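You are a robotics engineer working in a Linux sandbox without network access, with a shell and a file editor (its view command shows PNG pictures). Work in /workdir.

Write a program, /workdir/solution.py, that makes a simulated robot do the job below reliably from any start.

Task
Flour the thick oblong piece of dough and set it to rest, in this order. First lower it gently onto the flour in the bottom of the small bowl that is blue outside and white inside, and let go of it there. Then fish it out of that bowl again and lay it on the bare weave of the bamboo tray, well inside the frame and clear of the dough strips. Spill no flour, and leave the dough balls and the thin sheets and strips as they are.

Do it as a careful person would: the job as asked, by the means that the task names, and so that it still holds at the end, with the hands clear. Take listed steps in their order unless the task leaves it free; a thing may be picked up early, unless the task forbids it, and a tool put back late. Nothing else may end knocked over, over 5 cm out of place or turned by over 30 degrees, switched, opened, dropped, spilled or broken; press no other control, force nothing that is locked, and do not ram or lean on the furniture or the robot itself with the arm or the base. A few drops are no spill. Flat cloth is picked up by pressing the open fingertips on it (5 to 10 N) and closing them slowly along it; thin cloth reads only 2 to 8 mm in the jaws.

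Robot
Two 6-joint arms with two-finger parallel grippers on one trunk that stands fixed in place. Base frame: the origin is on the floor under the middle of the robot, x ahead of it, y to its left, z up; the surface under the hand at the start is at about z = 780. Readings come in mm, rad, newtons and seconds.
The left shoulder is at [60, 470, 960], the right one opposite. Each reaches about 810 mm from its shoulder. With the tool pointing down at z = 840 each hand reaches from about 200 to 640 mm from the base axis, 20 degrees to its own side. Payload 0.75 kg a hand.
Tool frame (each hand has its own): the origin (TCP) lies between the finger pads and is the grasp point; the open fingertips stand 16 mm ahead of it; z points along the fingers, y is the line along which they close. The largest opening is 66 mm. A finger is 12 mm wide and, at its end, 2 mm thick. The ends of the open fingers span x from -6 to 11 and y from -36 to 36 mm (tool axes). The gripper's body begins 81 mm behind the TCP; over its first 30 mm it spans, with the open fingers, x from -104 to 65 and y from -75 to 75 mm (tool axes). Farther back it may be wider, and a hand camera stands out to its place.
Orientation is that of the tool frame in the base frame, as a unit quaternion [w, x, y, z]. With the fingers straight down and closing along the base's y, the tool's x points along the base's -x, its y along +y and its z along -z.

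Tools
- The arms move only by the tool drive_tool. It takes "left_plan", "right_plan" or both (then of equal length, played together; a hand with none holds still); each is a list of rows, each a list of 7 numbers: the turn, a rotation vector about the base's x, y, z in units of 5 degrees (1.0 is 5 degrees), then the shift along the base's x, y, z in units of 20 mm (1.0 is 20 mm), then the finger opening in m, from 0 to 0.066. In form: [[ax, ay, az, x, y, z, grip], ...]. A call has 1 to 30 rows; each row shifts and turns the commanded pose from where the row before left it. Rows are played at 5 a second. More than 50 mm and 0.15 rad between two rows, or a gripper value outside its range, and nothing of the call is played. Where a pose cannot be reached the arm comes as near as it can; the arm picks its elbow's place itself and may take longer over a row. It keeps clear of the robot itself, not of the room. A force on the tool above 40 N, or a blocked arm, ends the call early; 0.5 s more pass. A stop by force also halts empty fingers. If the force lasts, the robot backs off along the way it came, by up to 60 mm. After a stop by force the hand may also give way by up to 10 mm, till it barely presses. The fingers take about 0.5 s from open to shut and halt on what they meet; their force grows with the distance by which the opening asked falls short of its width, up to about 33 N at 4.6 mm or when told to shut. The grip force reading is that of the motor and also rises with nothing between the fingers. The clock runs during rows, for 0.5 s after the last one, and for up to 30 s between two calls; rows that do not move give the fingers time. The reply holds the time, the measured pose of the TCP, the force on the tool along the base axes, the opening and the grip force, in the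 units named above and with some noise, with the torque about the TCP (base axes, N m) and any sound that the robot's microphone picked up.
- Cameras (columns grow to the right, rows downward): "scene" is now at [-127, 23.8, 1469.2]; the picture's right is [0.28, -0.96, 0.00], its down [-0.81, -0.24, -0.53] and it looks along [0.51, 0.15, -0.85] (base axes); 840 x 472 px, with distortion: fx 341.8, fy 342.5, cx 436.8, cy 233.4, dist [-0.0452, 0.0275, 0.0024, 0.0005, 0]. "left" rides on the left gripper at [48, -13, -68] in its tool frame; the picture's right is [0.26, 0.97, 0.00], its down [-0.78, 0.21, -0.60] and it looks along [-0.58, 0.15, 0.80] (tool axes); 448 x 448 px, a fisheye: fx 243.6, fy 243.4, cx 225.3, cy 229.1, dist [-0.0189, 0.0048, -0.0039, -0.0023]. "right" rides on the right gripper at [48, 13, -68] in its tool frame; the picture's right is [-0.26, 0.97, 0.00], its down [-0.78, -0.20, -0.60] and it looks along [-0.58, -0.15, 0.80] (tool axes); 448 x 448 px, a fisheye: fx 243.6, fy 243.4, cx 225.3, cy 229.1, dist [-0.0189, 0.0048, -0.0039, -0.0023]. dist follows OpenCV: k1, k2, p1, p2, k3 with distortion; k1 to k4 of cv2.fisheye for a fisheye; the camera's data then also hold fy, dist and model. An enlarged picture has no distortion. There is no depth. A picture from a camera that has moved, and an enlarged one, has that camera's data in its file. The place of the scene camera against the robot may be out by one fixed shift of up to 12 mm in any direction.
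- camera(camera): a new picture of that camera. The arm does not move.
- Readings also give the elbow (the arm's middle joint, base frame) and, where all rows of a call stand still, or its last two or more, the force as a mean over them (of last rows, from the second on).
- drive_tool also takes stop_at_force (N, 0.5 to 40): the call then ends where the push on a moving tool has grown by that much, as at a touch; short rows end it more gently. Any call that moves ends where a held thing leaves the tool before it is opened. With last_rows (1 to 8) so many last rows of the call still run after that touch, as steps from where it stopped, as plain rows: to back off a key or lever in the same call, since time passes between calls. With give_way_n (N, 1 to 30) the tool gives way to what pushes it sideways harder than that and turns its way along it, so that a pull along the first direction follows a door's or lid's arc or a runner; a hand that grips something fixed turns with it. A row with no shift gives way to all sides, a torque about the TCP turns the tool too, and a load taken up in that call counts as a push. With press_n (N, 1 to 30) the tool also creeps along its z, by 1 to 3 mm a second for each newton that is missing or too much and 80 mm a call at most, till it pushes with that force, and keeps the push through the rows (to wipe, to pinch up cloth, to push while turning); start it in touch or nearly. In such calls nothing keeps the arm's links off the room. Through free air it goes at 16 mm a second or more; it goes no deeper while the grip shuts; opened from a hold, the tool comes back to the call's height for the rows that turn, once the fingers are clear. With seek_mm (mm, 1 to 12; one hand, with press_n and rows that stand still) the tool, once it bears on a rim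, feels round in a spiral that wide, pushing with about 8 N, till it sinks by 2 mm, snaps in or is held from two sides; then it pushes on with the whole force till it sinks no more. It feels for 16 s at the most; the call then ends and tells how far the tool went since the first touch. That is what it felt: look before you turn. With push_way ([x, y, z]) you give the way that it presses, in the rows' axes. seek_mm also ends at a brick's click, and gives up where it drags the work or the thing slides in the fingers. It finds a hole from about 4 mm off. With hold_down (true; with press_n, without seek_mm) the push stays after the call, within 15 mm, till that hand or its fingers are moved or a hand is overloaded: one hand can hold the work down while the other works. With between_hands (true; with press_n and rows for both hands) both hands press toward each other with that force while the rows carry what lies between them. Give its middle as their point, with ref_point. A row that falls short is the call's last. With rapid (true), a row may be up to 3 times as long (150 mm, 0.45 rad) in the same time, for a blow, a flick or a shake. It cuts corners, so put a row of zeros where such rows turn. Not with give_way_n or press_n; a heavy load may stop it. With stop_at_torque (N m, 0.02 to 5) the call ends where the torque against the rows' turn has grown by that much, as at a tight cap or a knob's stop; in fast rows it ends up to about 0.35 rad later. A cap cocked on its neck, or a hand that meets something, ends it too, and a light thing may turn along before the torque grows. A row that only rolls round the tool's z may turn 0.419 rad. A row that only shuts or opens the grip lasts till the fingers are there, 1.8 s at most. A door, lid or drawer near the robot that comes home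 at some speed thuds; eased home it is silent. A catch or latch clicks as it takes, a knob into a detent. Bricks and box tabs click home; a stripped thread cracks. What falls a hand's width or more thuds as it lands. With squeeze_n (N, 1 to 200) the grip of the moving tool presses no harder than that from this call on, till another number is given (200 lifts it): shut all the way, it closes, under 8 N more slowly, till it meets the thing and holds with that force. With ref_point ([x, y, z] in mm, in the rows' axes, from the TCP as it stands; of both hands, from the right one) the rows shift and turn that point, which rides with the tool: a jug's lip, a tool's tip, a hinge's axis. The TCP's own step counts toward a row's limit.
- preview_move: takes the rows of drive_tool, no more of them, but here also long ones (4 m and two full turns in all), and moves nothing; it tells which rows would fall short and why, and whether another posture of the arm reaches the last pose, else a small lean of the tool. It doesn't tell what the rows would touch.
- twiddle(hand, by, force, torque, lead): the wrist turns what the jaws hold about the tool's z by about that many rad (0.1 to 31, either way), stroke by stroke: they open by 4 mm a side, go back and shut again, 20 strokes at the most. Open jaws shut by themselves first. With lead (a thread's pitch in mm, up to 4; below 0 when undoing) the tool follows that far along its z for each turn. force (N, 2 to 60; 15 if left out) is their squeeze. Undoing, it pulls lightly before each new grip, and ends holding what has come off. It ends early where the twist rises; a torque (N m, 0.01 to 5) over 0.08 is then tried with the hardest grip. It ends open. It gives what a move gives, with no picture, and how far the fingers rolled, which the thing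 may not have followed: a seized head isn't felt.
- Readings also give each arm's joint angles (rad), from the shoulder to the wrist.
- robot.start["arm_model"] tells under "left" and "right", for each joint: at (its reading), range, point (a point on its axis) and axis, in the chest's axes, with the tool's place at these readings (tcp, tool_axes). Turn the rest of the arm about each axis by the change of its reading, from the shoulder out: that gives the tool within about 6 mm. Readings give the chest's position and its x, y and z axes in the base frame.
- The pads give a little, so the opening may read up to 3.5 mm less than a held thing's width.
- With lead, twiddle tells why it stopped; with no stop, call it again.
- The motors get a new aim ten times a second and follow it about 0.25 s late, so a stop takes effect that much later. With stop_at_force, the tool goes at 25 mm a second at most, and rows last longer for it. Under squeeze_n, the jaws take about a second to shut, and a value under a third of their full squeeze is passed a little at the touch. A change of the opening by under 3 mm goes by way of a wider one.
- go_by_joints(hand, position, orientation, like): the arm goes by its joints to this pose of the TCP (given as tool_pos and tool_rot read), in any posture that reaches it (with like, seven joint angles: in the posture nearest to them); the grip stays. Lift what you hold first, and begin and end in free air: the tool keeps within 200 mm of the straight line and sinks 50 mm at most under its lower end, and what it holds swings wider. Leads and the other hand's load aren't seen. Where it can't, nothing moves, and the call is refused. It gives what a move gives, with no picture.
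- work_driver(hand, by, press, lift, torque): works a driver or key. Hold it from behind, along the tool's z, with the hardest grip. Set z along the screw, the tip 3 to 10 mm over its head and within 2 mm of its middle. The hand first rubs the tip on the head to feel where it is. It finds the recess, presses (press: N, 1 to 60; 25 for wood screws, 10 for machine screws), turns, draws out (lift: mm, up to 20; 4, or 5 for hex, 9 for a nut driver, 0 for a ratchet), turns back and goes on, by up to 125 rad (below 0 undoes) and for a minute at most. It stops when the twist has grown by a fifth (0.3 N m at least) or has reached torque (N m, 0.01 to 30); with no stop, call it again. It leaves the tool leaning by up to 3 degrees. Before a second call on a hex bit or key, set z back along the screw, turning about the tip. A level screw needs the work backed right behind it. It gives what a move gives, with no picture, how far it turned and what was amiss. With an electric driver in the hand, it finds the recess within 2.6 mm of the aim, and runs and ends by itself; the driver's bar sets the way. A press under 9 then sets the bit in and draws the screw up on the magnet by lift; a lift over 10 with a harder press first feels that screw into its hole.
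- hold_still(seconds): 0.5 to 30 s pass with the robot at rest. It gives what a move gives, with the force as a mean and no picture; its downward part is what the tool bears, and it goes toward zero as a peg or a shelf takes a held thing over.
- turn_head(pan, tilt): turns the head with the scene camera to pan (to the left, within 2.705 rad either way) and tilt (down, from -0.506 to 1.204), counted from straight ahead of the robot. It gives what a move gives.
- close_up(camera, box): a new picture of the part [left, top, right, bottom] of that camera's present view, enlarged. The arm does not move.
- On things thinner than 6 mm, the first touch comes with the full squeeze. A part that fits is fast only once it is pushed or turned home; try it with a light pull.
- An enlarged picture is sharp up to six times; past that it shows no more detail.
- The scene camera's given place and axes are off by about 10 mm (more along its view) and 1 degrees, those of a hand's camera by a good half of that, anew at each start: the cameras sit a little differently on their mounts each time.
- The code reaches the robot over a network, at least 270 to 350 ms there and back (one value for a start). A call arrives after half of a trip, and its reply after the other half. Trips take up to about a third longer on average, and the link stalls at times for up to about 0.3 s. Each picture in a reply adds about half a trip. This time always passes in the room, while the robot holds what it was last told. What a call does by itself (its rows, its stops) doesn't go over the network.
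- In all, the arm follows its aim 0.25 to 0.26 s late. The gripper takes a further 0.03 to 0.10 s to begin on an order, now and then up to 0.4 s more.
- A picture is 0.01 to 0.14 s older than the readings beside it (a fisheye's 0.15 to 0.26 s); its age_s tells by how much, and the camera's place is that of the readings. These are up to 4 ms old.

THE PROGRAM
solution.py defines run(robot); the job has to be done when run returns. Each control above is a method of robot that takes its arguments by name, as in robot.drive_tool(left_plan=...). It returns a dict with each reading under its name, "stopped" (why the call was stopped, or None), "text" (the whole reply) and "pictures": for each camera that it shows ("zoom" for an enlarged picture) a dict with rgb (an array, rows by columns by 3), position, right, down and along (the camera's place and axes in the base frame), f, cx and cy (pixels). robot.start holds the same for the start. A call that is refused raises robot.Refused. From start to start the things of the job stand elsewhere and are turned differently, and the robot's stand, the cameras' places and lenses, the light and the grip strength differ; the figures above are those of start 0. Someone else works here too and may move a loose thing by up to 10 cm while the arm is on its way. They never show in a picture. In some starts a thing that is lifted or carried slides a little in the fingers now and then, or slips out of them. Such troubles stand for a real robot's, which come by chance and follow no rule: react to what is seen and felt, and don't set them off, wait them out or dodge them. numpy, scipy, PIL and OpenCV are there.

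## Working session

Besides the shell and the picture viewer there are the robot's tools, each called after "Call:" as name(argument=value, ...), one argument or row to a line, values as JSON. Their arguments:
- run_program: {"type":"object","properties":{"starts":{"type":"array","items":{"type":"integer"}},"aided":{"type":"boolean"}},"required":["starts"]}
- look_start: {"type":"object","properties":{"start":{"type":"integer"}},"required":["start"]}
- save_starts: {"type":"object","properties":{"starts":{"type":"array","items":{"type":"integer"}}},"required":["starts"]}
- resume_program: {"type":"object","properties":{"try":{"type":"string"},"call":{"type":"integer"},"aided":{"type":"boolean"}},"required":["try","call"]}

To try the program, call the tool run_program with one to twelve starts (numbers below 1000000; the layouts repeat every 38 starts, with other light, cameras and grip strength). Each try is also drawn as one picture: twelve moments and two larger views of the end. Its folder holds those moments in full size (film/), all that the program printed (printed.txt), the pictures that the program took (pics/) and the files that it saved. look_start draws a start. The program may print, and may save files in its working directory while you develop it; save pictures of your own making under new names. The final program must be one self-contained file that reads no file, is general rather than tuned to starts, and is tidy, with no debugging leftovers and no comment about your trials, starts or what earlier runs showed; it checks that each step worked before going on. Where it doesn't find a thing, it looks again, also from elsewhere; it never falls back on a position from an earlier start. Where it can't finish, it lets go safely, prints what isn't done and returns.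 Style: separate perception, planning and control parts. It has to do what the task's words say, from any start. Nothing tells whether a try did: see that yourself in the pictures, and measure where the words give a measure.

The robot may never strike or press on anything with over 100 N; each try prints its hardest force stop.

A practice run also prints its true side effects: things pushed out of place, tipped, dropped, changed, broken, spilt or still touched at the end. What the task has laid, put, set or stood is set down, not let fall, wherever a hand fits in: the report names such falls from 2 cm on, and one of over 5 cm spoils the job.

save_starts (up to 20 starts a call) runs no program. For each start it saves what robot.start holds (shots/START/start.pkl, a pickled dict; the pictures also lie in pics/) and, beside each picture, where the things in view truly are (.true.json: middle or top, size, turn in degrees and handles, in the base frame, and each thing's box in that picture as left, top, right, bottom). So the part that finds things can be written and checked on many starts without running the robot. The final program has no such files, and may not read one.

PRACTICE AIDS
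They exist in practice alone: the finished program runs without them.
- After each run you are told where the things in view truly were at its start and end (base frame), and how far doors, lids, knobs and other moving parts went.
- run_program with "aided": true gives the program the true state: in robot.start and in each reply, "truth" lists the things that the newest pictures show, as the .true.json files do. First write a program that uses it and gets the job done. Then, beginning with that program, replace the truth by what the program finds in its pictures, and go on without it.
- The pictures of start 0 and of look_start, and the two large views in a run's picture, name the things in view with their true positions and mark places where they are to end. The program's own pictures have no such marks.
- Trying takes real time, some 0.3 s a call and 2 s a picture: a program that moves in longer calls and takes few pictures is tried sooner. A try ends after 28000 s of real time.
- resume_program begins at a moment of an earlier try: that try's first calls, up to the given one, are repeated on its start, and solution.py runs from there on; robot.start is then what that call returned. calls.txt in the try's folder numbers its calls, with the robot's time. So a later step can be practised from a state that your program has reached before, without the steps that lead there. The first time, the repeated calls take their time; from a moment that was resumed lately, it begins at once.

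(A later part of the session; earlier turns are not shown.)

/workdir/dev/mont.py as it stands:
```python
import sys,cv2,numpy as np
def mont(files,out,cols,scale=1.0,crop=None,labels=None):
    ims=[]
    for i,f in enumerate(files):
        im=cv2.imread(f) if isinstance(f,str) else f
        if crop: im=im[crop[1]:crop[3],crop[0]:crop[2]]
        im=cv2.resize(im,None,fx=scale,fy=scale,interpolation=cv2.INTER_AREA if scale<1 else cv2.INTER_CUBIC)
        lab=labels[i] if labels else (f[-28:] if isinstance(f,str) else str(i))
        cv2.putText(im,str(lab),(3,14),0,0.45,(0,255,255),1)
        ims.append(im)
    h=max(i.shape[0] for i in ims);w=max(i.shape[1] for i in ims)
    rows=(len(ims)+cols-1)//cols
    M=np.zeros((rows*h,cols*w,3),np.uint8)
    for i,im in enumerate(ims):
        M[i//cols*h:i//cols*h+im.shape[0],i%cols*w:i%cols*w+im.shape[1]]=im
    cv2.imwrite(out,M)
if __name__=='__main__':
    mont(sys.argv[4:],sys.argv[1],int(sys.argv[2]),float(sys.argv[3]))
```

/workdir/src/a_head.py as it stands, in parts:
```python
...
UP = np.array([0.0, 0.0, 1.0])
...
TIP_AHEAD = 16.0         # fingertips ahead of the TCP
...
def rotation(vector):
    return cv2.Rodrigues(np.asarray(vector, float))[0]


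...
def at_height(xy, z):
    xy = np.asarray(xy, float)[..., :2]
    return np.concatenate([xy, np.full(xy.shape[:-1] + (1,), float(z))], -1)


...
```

View /tmp/m.png

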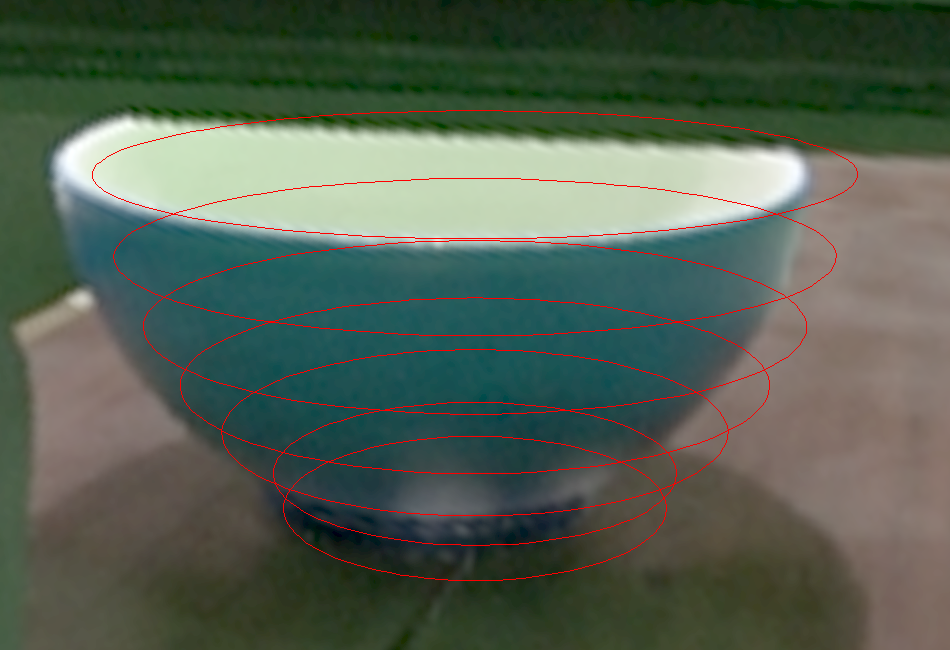

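```bash
cd /workdir; cat > src/b_cam.py <<'E'

# ======================================================================
# Perception: cameras
# ======================================================================

class View:
    """A picture with the camera that took it."""

    def __init__(self, picture, position=None, axes=None):
        self.picture = picture
        self.rgb = np.ascontiguousarray(picture["rgb"], np.uint8)
        if axes is None:
            axes = np.array([picture["right"], picture["down"], picture["along"]], float).T
            axes = Rotation.from_matrix(axes).as_matrix()
        self.axes = axes
        self.position = np.array(picture["position"] if position is None else position, float)
        self.focal = np.array([picture["f"], picture.get("fy", picture["f"])], float)
        self.centre = np.array([picture["cx"], picture["cy"]], float)
        self.fisheye = picture.get("model") == "fisheye"
        self.dist = np.array(picture.get("dist", np.zeros(5)), float)
        self.clear = np.ones(self.rgb.shape[:2], np.uint8)     # pixels that show the room

    def _fisheye_radius(self, angle):
        k, square = self.dist, angle * angle
        return angle * (1 + square * (k[0] + square * (k[1] + square * (k[2] + square * k[3]))))

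    def pixels(self, local):
        """Pixels of points given in the camera's own axes."""
        x, y, z = local[..., 0], local[..., 1], local[..., 2]
        if self.fisheye:
            radius = np.hypot(x, y) + 1e-9
            gain = self._fisheye_radius(np.minimum(np.arctan2(radius, z), 1.4)) / radius
            return np.stack([x * gain, y * gain], -1) * self.focal + self.centre
        k = self.dist
        x, y = (np.clip(v / np.maximum(z, 1e-3), -3, 3) for v in (x, y))
        square = x * x + y * y
        gain = 1 + square * (k[0] + square * (k[1] + square * k[4]))
        u = x * gain + 2 * k[2] * x * y + k[3] * (square + 2 * x * x)
        v = y * gain + 2 * k[3] * x * y + k[2] * (square + 2 * y * y)
        return np.stack([u, v], -1) * self.focal + self.centre

    def project(self, points):
        return self.pixels((np.asarray(points, float) - self.position) @ self.axes)

    def sample(self, points):
        """Colours at an array of points, and whether each of them is in clear sight."""
        pixels = self.project(points)
        return lookup(self.rgb, pixels), lookup(self.clear, pixels) > 0.99

    def onto(self, points, z):
        """Where the lines of sight through the points meet the level z."""
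        rays = np.asarray(points, float) - self.position
        return self.position + rays * (z - self.position[2]) / rays[..., 2:]


def lookup(image, pixels):
    """Interpolated values of an image at a two-dimensional array of pixels."""
    pixels = pixels.astype(np.float32)
    return cv2.remap(np.asarray(image, np.float32), pixels[..., 0], pixels[..., 1], cv2.INTER_LINEAR)


class TopView:
    """A view redrawn on a level plane, with columns along x and rows along y."""

    def __init__(self, view, centre, half, z, step):
        self.step = step
        self.corner = np.asarray(centre, float)[:2] - half
        xs, ys = (np.arange(0, 2 * h, step) for h in np.broadcast_to(half, 2))
        self.xy = np.stack(np.meshgrid(xs, ys), -1) + self.corner
        self.rgb, self.seen = view.sample(at_height(self.xy, z))

    def place(self, pixel):
        return self.corner + self.step * np.asarray(pixel, float)


def log_colour(rgb):
    return np.log(np.asarray(rgb, np.float32) + 8.0)


def disc(radius):
    size = 2 * int(round(radius)) + 1
    return cv2.getStructuringElement(cv2.MORPH_ELLIPSE, (size, size))


class HandCamera:
    """A hand's camera. It learns its true mount from the outline of the fingers."""

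    # The outline of a finger near its tip; y counts outwards from the pad.
    OUTLINE = np.array([[12.0, 18.0, -18.0], [5.0, 1.0, 16.0], [-5.0, 0.0, 16.0], [-27.0, 5.5, -42.0]])
    # Rough bodies that hide the room from the camera.
    FINGER_TIP = [(x, y, z) for xs, ys, z in (((-6, 6), (0, 3), 17), ((-24, 17), (4, 26), -32))
                  for x in xs for y in ys]
    FINGER_BASE = [(x, y, z) for x in (-31, 25) for y in (4, 30) for z in (-32, -75)]
    FIELD = 1.0          # half angle of the useful part of the fisheye

    def __init__(self, picture, tcp, axes, gap):
        view = View(picture)
        self.given_place = axes.T @ (view.position - tcp)
        self.given_axes = axes.T @ view.axes
        self.error = np.zeros(6)         # shift, then turn in degrees, in the tool's axes
        self.lens = view
        self.shots = []
        self.remember(picture, gap)

    def remember(self, picture, gap):
        self.shots.append((cv2.GaussianBlur(log_colour(picture["rgb"]), (0, 0), 0.8), gap))

    def _pixels(self, points, error):
        axes = rotation(np.radians(error[3:])) @ self.given_axes
        return self.lens.pixels((points - self.given_place - error[:3]) @ axes)

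    @staticmethod
    def _both_fingers(points, gap):
        points = np.asarray(points, float) + [0.0, gap / 2, 0.0]
        return np.array([points, points * [1, -1, 1]])

    def _contrast(self, error, shifts, width):
        """Mean contrast across the fingers' outline, for each further shift of the mount."""
        total = 0.0
        for image, gap in self.shots:
            corners = self._both_fingers(self.OUTLINE, gap)
            for edge, count in enumerate((14, 6, 20)):
                part = np.linspace(0.08, 0.92, count)[:, None]
                points = corners[:, edge, None] * (1 - part) + corners[:, edge + 1, None] * part
                pixels = self._pixels(points - shifts[:, None, None], error)
                across = np.gradient(pixels, axis=2)[..., ::-1] * [1, -1]
                across *= width / np.linalg.norm(across, axis=-1, keepdims=True)
                sides = [lookup(image, (pixels + s * across).reshape(len(shifts), -1, 2)) for s in (1, -1)]
                jump = np.abs(sides[0] - sides[1]).mean(-1)
                total = total + (jump / (jump + 0.4)).sum(1)
        return total / (80 * len(self.shots))

    def calibrate(self):
        steps = np.arange(-12.0, 12.1, 1.5)
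        shifts = np.stack(np.meshgrid(steps, steps, steps), -1).reshape(-1, 3)
        best = shifts[np.argsort(-self._contrast(np.zeros(6), shifts, 3.0))[:3]]

        def cost(error):
            return 0.002 * np.sum(error[3:] ** 2) - self._contrast(error, np.zeros((1, 3)), 1.3)[0]

        fits = [minimize(cost, np.r_[shift, 0, 0, 0], method="L-BFGS-B", options={"eps": 0.05, "maxiter": 15})
                for shift in best]
        fit = min(fits, key=lambda f: f.fun)
        self.error = fit.x
        return -fit.fun

    def tool_pose(self, picture):
        """The TCP and the tool's axes as they were read with a picture."""
        view = View(picture)
        axes = view.axes @ self.given_axes.T
        return view.position - axes @ self.given_place, axes

    def view(self, picture, gap, tilt, lift):
        """The picture from where the camera truly was, given the errors of the arm's readings."""
        tcp, axes = self.tool_pose(picture)
        tips = tcp + TIP_AHEAD * axes[:, 2] + lift * UP
        axes = rotation(tilt) @ axes
        place = self.given_place + self.error[:3] - [0.0, 0.0, TIP_AHEAD]
        view = View(picture, tips + axes @ place, axes @ rotation(np.radians(self.error[3:])) @ self.given_axes)
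        view.clear = self._clear_pixels(gap)
        return view

    def _clear_pixels(self, gap):
        clear = np.zeros(self.lens.clear.shape, np.uint8)
        cv2.circle(clear, tuple(int(c) for c in self.lens.centre), int(self.FIELD * self.lens.focal[0]), 1, -1)
        for body in (self.FINGER_TIP, self.FINGER_BASE):
            for points in self._both_fingers(body, gap):
                points = ((points[:, None] + points[None]) / 2).reshape(-1, 3)
                cv2.fillConvexPoly(clear, cv2.convexHull(self._pixels(points, self.error).astype(np.int32)), 0)
        return cv2.erode(clear, disc(2))

E
cat > dev/lib.py <<'E'
import glob,pickle,json,sys,time
for f in sorted(glob.glob('/workdir/src/*.py')): exec(open(f).read())
from mont import mont
np.set_printoptions(precision=2,suppress=True,linewidth=200)
def start(s): return pickle.load(open(f'/workdir/shots/{s}/start.pkl','rb'))
def truth(s):
    T={}
    for c in ['scene','left','right']:
        for t in json.load(open(f'/workdir/shots/{s%38}/pics/000_{c}.true.json'))['things']: T.setdefault(t['name'],t)
    return T
def log(run): return pickle.load(open(f'/workdir/runs/{run}/log.pkl','rb'))
def pics(L,cam): return [(i,r['pictures'][cam]) for i,(n,k,r) in enumerate(L) if cam in r.get('pictures',{})]
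def pose(r,h):
    q=r[h+'_tool_rot']; return np.array(r[h+'_tool_pos'],float),Rotation.from_quat(list(q[1:])+[q[0]]).as_matrix()
def last(L,i):
    while 'left_tool_pos' not in L[i][2]: i-=1
    return L[i][2]
def bgr(a,g=1): return np.ascontiguousarray((255*(np.clip(a[...,::-1],0,255)/255.)**g).astype(np.uint8))
E
cat > dev/fc.py <<'E'
from lib import *
cams=[]
for s in (0,2,8,14,28):
    L=log(f'010_start{s}')
    for h in('right','left'):
        P=pics(L,h); c=HandCamera(P[0][1],*pose(L[0][2],h),66); c.shots=[]
        for i,p in (P[7:12] if h=='right' else P[2:7]): c.remember(p,last(L,i)[h+'_finger_gap'])
        c.P=P; c.name=f'{s}{h}'
        t=time.time(); print(s,h,c.calibrate(),c.error,time.time()-t, np.std([c.tool_pose(p)[0]-pose(last(L,i),h)[0] for i,p in P],0)); cams.append(c)
for it in range(3):
    def cost(v):
        HandCamera.OUTLINE=O0+np.array([[v[0],v[1],0],[v[2],v[3],0],[-v[2],v[4],v[7]],[v[5],v[6],0]])
        return -np.mean([c._contrast(c.error,np.zeros((1,3)),1.3)[0] for c in cams])+0.0003*np.sum(v**2)
    O0=HandCamera.OUTLINE.copy()
    r=minimize(cost,np.zeros(8),method='L-BFGS-B',options={'eps':0.05,'maxiter':15}); cost(r.x); print(r.fun,HandCamera.OUTLINE.round(1).tolist())
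    for c in cams: c.calibrate()
ims=[]
for c in cams:
    print(c.name,c.error)
    im,g=c.shots[2]; o=bgr(np.exp(im)-8,0.5)
    for f in c._both_fingers(c.OUTLINE,g):
        pts=np.concatenate([np.linspace(f[k],f[k+1],8) for k in range(3)])
        for u in c._pixels(pts,c.error): o[int(round(u[1])),int(round(u[0]))]=(0,0,255)
    m=c._clear_pixels(g); o[cv2.Canny(m*255,1,2)>0]=(255,0,0)
    ims.append(o)
mont(ims[:6],'/tmp/m.png',3,1.3)
E
cd dev; python3 fc.py
```

```text
0 right 0.5288541784358728 [ 0.95 -1.65  2.45 -0.63  0.3  -0.23] 2.203108072280884 [0.28 0.5  0.49]
0 left 0.44361529533639443 [ 4.67 -3.16  0.11 -0.29  0.23 -0.14] 1.8676049709320068 [0.43 0.32 0.36]
2 right 0.5267866575495798 [  0.16  -6.22 -10.47   0.04   0.08  -0.37] 1.383634090423584 [0.29 0.33 0.46]
2 left 0.48618039029215815 [-0.23 -1.63 -1.57  0.07 -0.32  0.21] 2.02034854888916 [0.48 0.51 1.08]
8 right 0.5357426391439789 [-7.46  3.78  0.26 -0.16  0.08 -0.41] 2.250035047531128 [0.25 0.43 0.28]
8 left 0.4919053764737254 [-5.26  4.3   1.16 -0.48 -0.05 -0.27] 2.048689842224121 [0.25 0.8  0.28]
14 right 0.5364942007027348 [-5.78 -4.43  1.56 -0.19  0.28 -0.1 ] 1.834660530090332 [0.38 0.29 0.32]
14 left 0.5255223494944015 [-0.12 -5.93 -6.04 -0.11 -0.18 -0.07] 1.4561045169830322 [0.33 0.36 0.68]
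28 right 0.5336361739077641 [ -4.35 -11.96   0.09  -0.18   0.19  -0.29] 1.7525420188903809 [0.36 0.38 0.4 ]
28 left 0.47825892284376353 [ 4.3   2.81  0.09 -0.61 -0.23 -0.02] 2.2448205947875977 [1.08 0.56 0.72]
-0.5614831098995537 [[11.5, 17.9, -18.0], [5.6, -0.1, 16.0], [-5.6, 0.1, 16.2], [-26.7, 6.1, -42.0]]
-0.5677291239796001 [[11.4, 17.8, -18.0], [5.5, -0.1, 16.0], [-5.5, 0.1, 16.2], [-26.7, 6.1, -42.0]]
-0.569372594635053 [[11.4, 17.8, -18.0], [5.4, 0.1, 16.0], [-5.4, 0.1, 16.3], [-26.6, 6.0, -42.0]]
0right [ 1.22 -1.17  2.25 -0.4  -0.02 -0.05]
0left [ 4.67 -3.59 -1.03 -0.18  0.31 -0.43]
2right [  0.28  -6.4  -10.58  -0.    -0.05  -0.5 ]
2left [-0.45 -2.68 -2.36 -0.24 -0.2  -0.28]
8right [-7.54  4.47 -0.02  0.01 -0.07 -0.05]
8left [-4.74  4.62 -0.05 -0.23 -0.33 -0.18]
14right [-4.91 -4.72  0.18 -0.79 -0.24 -0.03]
14left [-0.09 -6.09 -7.42  0.   -0.06 -0.16]
28right [ -4.38 -11.04   0.1    0.31   0.14  -0.04]
28left [ 4.55  2.54  0.13 -0.67 -0.6  -0.2 ]
```

View /tmp/m.png

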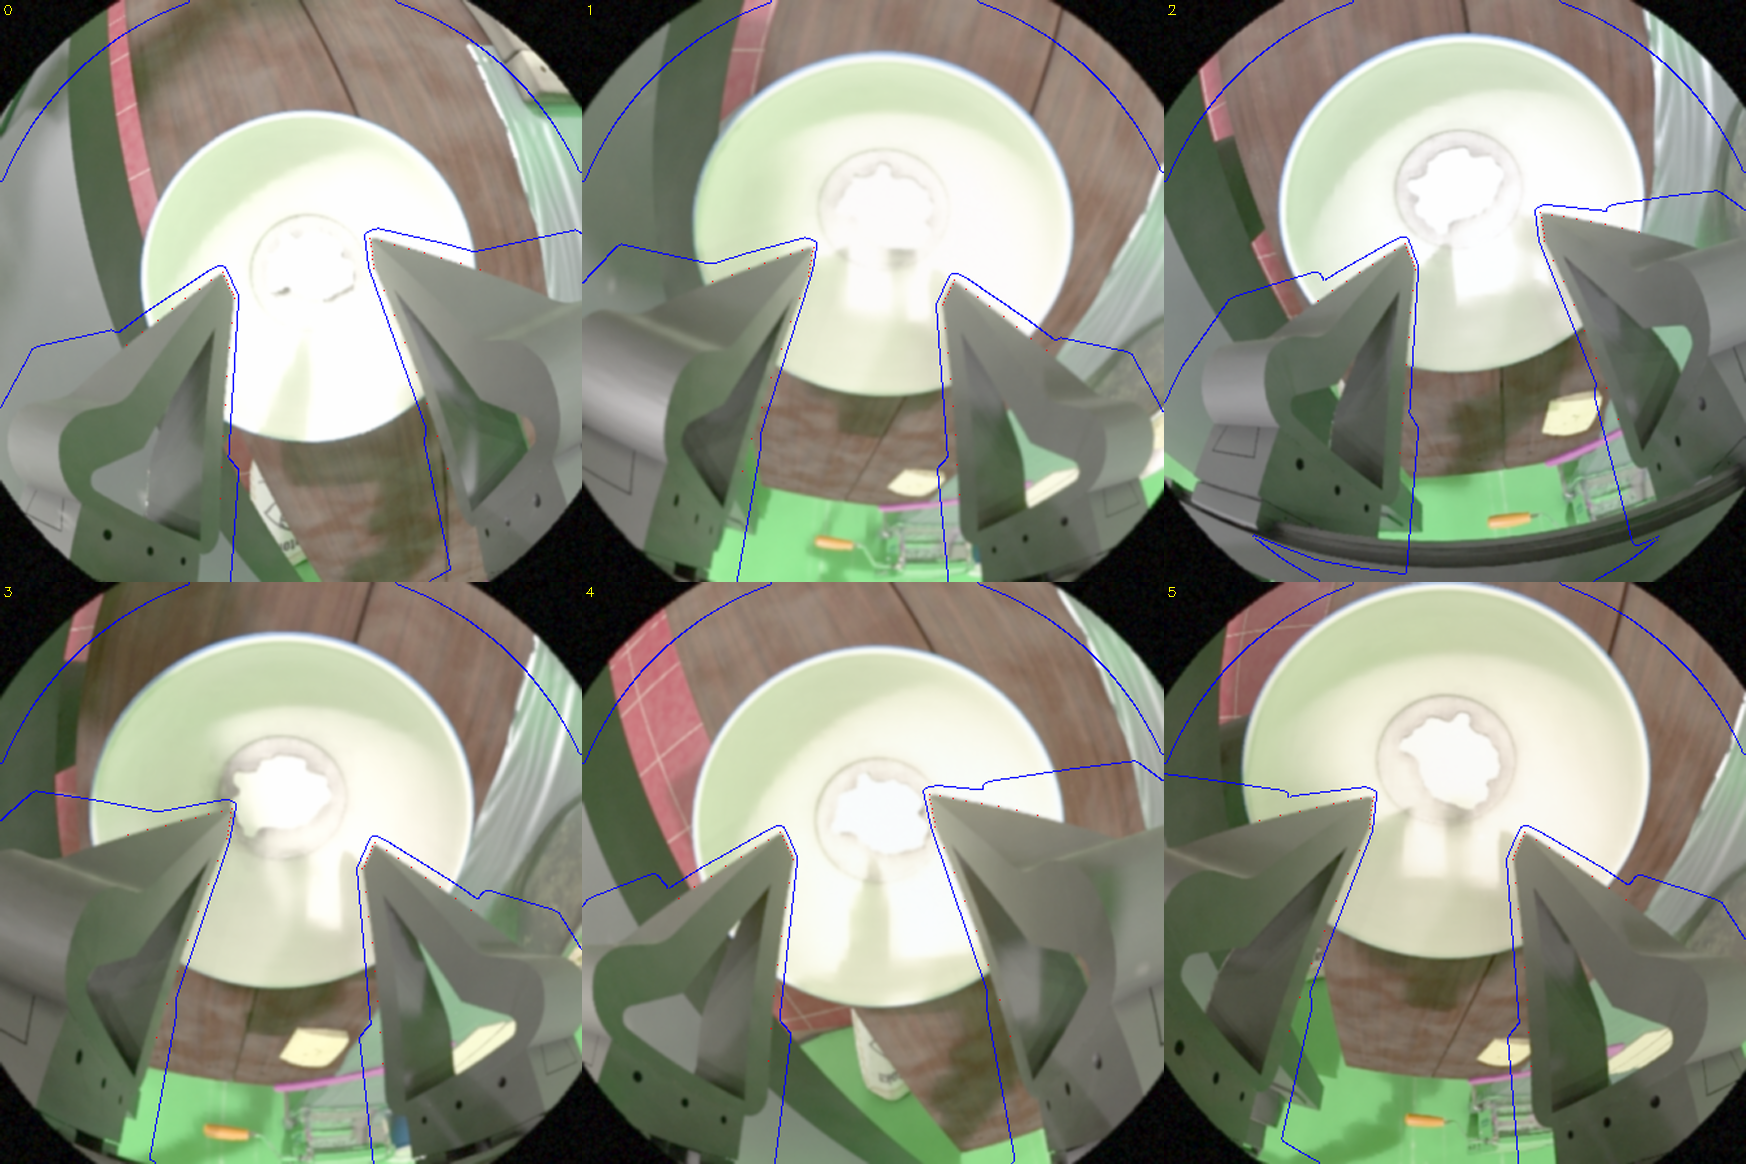

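```bash
cd /workdir && ls -la . src dev runs && cat src/a_head.py && cat src/b_cam.py
```

```text
.:
total 40
drwxr-xr-x  8 agent agent 4096 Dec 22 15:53 .
drwxr-xr-x 22 root  root  4096 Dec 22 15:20 ..
drwxr-xr-x  2 agent agent 4096 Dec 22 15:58 dev
drwxr-xr-x  2 agent agent 4096 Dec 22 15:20 pics
drwxr-xr-x 17 agent agent 4096 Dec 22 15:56 runs
drwxr-xr-x 42 agent agent 4096 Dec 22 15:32 shots
-rw-r--r--  1 agent agent 7247 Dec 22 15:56 solution.py
drwxr-xr-x  2 agent agent 4096 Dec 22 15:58 src
drwxr-xr-x  3 agent agent 4096 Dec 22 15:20 start0

dev:
total 80
drwxr-xr-x 2 agent agent 4096 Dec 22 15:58 .
drwxr-xr-x 8 agent agent 4096 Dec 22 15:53 ..
-rw-r--r-- 1 agent agent 2349 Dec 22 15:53 arm0.py
-rw-r--r-- 1 agent agent  878 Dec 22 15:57 bp.py
-rw-r--r-- 1 agent agent  454 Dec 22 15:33 cams.py
-rw-r--r-- 1 agent agent 1331 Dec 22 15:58 fc.py
-rw-r--r-- 1 agent agent  872 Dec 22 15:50 fr.py
-rw-r--r-- 1 agent agent 1933 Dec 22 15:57 geo.py
-rw-r--r-- 1 agent agent 1080 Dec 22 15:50 kin.py
-rw-r--r-- 1 agent agent  959 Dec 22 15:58 lib.py
-rw-r--r-- 1 agent agent  849 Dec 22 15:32 list.py
-rw-r--r-- 1 agent agent  881 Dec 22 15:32 mont.py
-rw-r--r-- 1 agent agent  783 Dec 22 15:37 o1.py
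-rw-r--r-- 1 agent agent 1440 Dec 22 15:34 x1.py
-rw-r--r-- 1 agent agent 1249 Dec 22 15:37 x2.py
-rw-r--r-- 1 agent agent  846 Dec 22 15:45 x3.py
-rw-r--r-- 1 agent agent 1012 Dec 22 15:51 x4.py
-rw-r--r-- 1 agent agent 1686 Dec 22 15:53 x5.py
-rw-r--r-- 1 agent agent  813 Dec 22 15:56 x6.py
-rw-r--r-- 1 agent agent 2479 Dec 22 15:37 x_base.py

runs:
total 68
drwxr-xr-x 17 agent agent 4096 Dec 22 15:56 .
drwxr-xr-x  8 agent agent 4096 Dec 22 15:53 ..
drwxr-xr-x  3 agent agent 4096 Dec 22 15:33 003_start19
drwxr-xr-x  4 agent agent 4096 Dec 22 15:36 004_start2
drwxr-xr-x  4 agent agent 4096 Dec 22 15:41 005_start2
drwxr-xr-x  4 agent agent 4096 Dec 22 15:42 006_start2
drwxr-xr-x  4 agent agent 4096 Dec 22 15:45 007_start2
drwxr-xr-x  4 agent agent 4096 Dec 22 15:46 008_start2
drwxr-xr-x  4 agent agent 4096 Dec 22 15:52 009_start2
drwxr-xr-x  4 agent agent 4096 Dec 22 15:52 009_start9
drwxr-xr-x  4 agent agent 4096 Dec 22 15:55 010_start0
drwxr-xr-x  4 agent agent 4096 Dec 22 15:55 010_start14
drwxr-xr-x  4 agent agent 4096 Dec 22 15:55 010_start19
drwxr-xr-x  4 agent agent 4096 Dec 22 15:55 010_start2
drwxr-xr-x  4 agent agent 4096 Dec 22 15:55 010_start28
drwxr-xr-x  4 agent agent 4096 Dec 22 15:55 010_start8
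drwxr-xr-x  4 agent agent 4096 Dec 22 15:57 011_start14

src:
total 20
drwxr-xr-x 2 agent agent 4096 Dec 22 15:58 .
drwxr-xr-x 8 agent agent 4096 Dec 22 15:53 ..
-rw-r--r-- 1 agent agent 3955 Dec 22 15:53 a_head.py
-rw-r--r-- 1 agent agent 8017 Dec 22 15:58 b_cam.py
"""Flour the thick piece of dough in the small bowl and lay it on the bamboo tray.

Lengths are in mm and angles in rad, in the robot's base frame, unless noted.
"""
import cv2
import numpy as np
from scipy import ndimage
from scipy.optimize import least_squares, minimize
from scipy.spatial.transform import Rotation

TABLE_Z = 780.0
UP = np.array([0.0, 0.0, 1.0])

FULL_GAP = 66.0          # widest opening of the jaws
TIP_AHEAD = 16.0         # fingertips ahead of the TCP


# ======================================================================
# Geometry
# ======================================================================

def rotation(vector):
    return cv2.Rodrigues(np.asarray(vector, float))[0]


def rotation_vector(matrix):
    return cv2.Rodrigues(matrix)[0].ravel()


def wrap(angle, period=2 * np.pi):
    return (angle + period / 2) % period - period / 2


def direction(angle):
    return np.array([np.cos(angle), np.sin(angle)])


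def bearing(vector):
    return float(np.arctan2(vector[1], vector[0]))


def at_height(xy, z):
    xy = np.asarray(xy, float)[..., :2]
    return np.concatenate([xy, np.full(xy.shape[:-1] + (1,), float(z))], -1)


def tool_axes(heading, lean=0.0):
    """Fingers down, the tool's x along the heading, and the fingers leaning towards it."""
    return rotation(UP * heading) @ np.diag([1.0, -1.0, -1.0]) @ rotation([0.0, lean, 0.0])


def split_axes(axes):
    """Heading and tilt (a level rotation vector) of a tool that points roughly down."""
    axis = np.cross(-UP, axes[:, 2])
    size = np.linalg.norm(axis)
    tilt = axis * np.arctan2(size, -axes[2, 2]) / max(size, 1e-9)
    return bearing(rotation(-tilt) @ axes[:, 0]), tilt


class Kinematics:
    """One arm's six moving joints, from robot.start["arm_model"]."""

    LEVER = 200.0        # weighs angles against lengths

    def __init__(self, start, side):
        model = start["arm_model"][side]
        chest = np.array(start["chest position"], float)
        axes = np.array(model["axis"], float)
        self.used = np.flatnonzero(np.linalg.norm(axes, axis=1) > 0.5)
        self.axes = axes[self.used] / np.linalg.norm(axes[self.used], axis=1, keepdims=True)
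        self.points = np.array(model["point"], float)[self.used] + chest
        self.home = np.array(model["at"], float)[self.used]
        self.limits = np.array(model["range"], float)[self.used]
        self.home_tcp = np.array(model["tcp"], float) + chest
        self.home_axes = Rotation.from_matrix(np.array(model["tool_axes"]).T).as_matrix()
        self.shoulder, elbow, wrist = self.points[[1, 2, 4]]
        self.length = np.linalg.norm(elbow - self.shoulder) + np.linalg.norm(wrist - elbow)
        self.hand_length = np.linalg.norm(self.home_tcp - wrist)

    def forward(self, joints):
        """TCP, tool axes and Jacobian."""
        turn, shift, axes, points = np.eye(3), np.zeros(3), [], []
        for axis, point, angle in zip(self.axes, self.points, joints - self.home):
            axes.append(turn @ axis)
            points.append(turn @ point + shift)
            step = rotation(axis * angle)
            shift = shift + turn @ (point - step @ point)
            turn = turn @ step
        tcp = turn @ self.home_tcp + shift
        axes = np.array(axes)
        jacobian = np.vstack([np.cross(axes, tcp - np.array(points)).T, axes.T * self.LEVER])
        return tcp, turn @ self.home_axes, jacobian

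    def inverse(self, tcp, axes, seed):
        joints = np.array(seed, float)
        for _ in range(40):
            now_tcp, now_axes, jacobian = self.forward(joints)
            miss = np.r_[tcp - now_tcp, self.LEVER * rotation_vector(axes @ now_axes.T)]
            if np.linalg.norm(miss) < 0.05:
                break
            step = np.linalg.solve(jacobian.T @ jacobian + 20 * np.eye(6), jacobian.T @ miss)
            joints = np.clip(joints + step / max(1.0, np.abs(step).max() / 0.3), *self.limits.T)
        return joints


# ======================================================================
# Perception: cameras
# ======================================================================

class View:
    """A picture with the camera that took it."""

    def __init__(self, picture, position=None, axes=None):
        self.picture = picture
        self.rgb = np.ascontiguousarray(picture["rgb"], np.uint8)
        if axes is None:
            axes = np.array([picture["right"], picture["down"], picture["along"]], float).T
            axes = Rotation.from_matrix(axes).as_matrix()
        self.axes = axes
        self.position = np.array(picture["position"] if position is None else position, float)
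        self.focal = np.array([picture["f"], picture.get("fy", picture["f"])], float)
        self.centre = np.array([picture["cx"], picture["cy"]], float)
        self.fisheye = picture.get("model") == "fisheye"
        self.dist = np.array(picture.get("dist", np.zeros(5)), float)
        self.clear = np.ones(self.rgb.shape[:2], np.uint8)     # pixels that show the room

    def _fisheye_radius(self, angle):
        k, square = self.dist, angle * angle
        return angle * (1 + square * (k[0] + square * (k[1] + square * (k[2] + square * k[3]))))

    def pixels(self, local):
        """Pixels of points given in the camera's own axes."""
        x, y, z = local[..., 0], local[..., 1], local[..., 2]
        if self.fisheye:
            radius = np.hypot(x, y) + 1e-9
            gain = self._fisheye_radius(np.minimum(np.arctan2(radius, z), 1.4)) / radius
            return np.stack([x * gain, y * gain], -1) * self.focal + self.centre
        k = self.dist
        x, y = (np.clip(v / np.maximum(z, 1e-3), -3, 3) for v in (x, y))
        square = x * x + y * y
        gain = 1 + square * (k[0] + square * (k[1] + square * k[4]))
        u = x * gain + 2 * k[2] * x * y + k[3] * (square + 2 * x * x)
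        v = y * gain + 2 * k[3] * x * y + k[2] * (square + 2 * y * y)
        return np.stack([u, v], -1) * self.focal + self.centre

    def project(self, points):
        return self.pixels((np.asarray(points, float) - self.position) @ self.axes)

    def sample(self, points):
        """Colours at an array of points, and whether each of them is in clear sight."""
        pixels = self.project(points)
        return lookup(self.rgb, pixels), lookup(self.clear, pixels) > 0.99

    def onto(self, points, z):
        """Where the lines of sight through the points meet the level z."""
        rays = np.asarray(points, float) - self.position
        return self.position + rays * (z - self.position[2]) / rays[..., 2:]


def lookup(image, pixels):
    """Interpolated values of an image at a two-dimensional array of pixels."""
    pixels = pixels.astype(np.float32)
    return cv2.remap(np.asarray(image, np.float32), pixels[..., 0], pixels[..., 1], cv2.INTER_LINEAR)


class TopView:
    """A view redrawn on a level plane, with columns along x and rows along y."""

    def __init__(self, view, centre, half, z, step):
        self.step = step
        self.corner = np.asarray(centre, float)[:2] - half
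        xs, ys = (np.arange(0, 2 * h, step) for h in np.broadcast_to(half, 2))
        self.xy = np.stack(np.meshgrid(xs, ys), -1) + self.corner
        self.rgb, self.seen = view.sample(at_height(self.xy, z))

    def place(self, pixel):
        return self.corner + self.step * np.asarray(pixel, float)


def log_colour(rgb):
    return np.log(np.asarray(rgb, np.float32) + 8.0)


def disc(radius):
    size = 2 * int(round(radius)) + 1
    return cv2.getStructuringElement(cv2.MORPH_ELLIPSE, (size, size))


class HandCamera:
    """A hand's camera. It learns its true mount from the outline of the fingers."""

    # The outline of a finger near its tip; y counts outwards from the pad.
    OUTLINE = np.array([[12.0, 18.0, -18.0], [5.0, 1.0, 16.0], [-5.0, 0.0, 16.0], [-27.0, 5.5, -42.0]])
    # Rough bodies that hide the room from the camera.
    FINGER_TIP = [(x, y, z) for xs, ys, z in (((-6, 6), (0, 3), 17), ((-24, 17), (4, 26), -32))
                  for x in xs for y in ys]
    FINGER_BASE = [(x, y, z) for x in (-31, 25) for y in (4, 30) for z in (-32, -75)]
    FIELD = 1.0          # half angle of the useful part of the fisheye

    def __init__(self, picture, tcp, axes, gap):
        view = View(picture)
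        self.given_place = axes.T @ (view.position - tcp)
        self.given_axes = axes.T @ view.axes
        self.error = np.zeros(6)         # shift, then turn in degrees, in the tool's axes
        self.lens = view
        self.shots = []
        self.remember(picture, gap)

    def remember(self, picture, gap):
        self.shots.append((cv2.GaussianBlur(log_colour(picture["rgb"]), (0, 0), 0.8), gap))

    def _pixels(self, points, error):
        axes = rotation(np.radians(error[3:])) @ self.given_axes
        return self.lens.pixels((points - self.given_place - error[:3]) @ axes)

    @staticmethod
    def _both_fingers(points, gap):
        points = np.asarray(points, float) + [0.0, gap / 2, 0.0]
        return np.array([points, points * [1, -1, 1]])

    def _contrast(self, error, shifts, width):
        """Mean contrast across the fingers' outline, for each further shift of the mount."""
        total = 0.0
        for image, gap in self.shots:
            corners = self._both_fingers(self.OUTLINE, gap)
            for edge, count in enumerate((14, 6, 20)):
                part = np.linspace(0.08, 0.92, count)[:, None]
                points = corners[:, edge, None] * (1 - part) + corners[:, edge + 1, None] * part
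                pixels = self._pixels(points - shifts[:, None, None], error)
                across = np.gradient(pixels, axis=2)[..., ::-1] * [1, -1]
                across *= width / np.linalg.norm(across, axis=-1, keepdims=True)
                sides = [lookup(image, (pixels + s * across).reshape(len(shifts), -1, 2)) for s in (1, -1)]
                jump = np.abs(sides[0] - sides[1]).mean(-1)
                total = total + (jump / (jump + 0.4)).sum(1)
        return total / (80 * len(self.shots))

    def calibrate(self):
        steps = np.arange(-12.0, 12.1, 1.5)
        shifts = np.stack(np.meshgrid(steps, steps, steps), -1).reshape(-1, 3)
        best = shifts[np.argsort(-self._contrast(np.zeros(6), shifts, 3.0))[:3]]

        def cost(error):
            return 0.002 * np.sum(error[3:] ** 2) - self._contrast(error, np.zeros((1, 3)), 1.3)[0]

        fits = [minimize(cost, np.r_[shift, 0, 0, 0], method="L-BFGS-B", options={"eps": 0.05, "maxiter": 15})
                for shift in best]
        fit = min(fits, key=lambda f: f.fun)
        self.error = fit.x
        return -fit.fun

    def tool_pose(self, picture):
        """The TCP and the tool's axes as they were read with a picture."""
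        view = View(picture)
        axes = view.axes @ self.given_axes.T
        return view.position - axes @ self.given_place, axes

    def view(self, picture, gap, tilt, lift):
        """The picture from where the camera truly was, given the errors of the arm's readings."""
        tcp, axes = self.tool_pose(picture)
        tips = tcp + TIP_AHEAD * axes[:, 2] + lift * UP
        axes = rotation(tilt) @ axes
        place = self.given_place + self.error[:3] - [0.0, 0.0, TIP_AHEAD]
        view = View(picture, tips + axes @ place, axes @ rotation(np.radians(self.error[3:])) @ self.given_axes)
        view.clear = self._clear_pixels(gap)
        return view

    def _clear_pixels(self, gap):
        clear = np.zeros(self.lens.clear.shape, np.uint8)
        cv2.circle(clear, tuple(int(c) for c in self.lens.centre), int(self.FIELD * self.lens.focal[0]), 1, -1)
        for body in (self.FINGER_TIP, self.FINGER_BASE):
            for points in self._both_fingers(body, gap):
                points = ((points[:, None] + points[None]) / 2).reshape(-1, 3)
                cv2.fillConvexPoly(clear, cv2.convexHull(self._pixels(points, self.error).astype(np.int32)), 0)
        return cv2.erode(clear, disc(2))
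```

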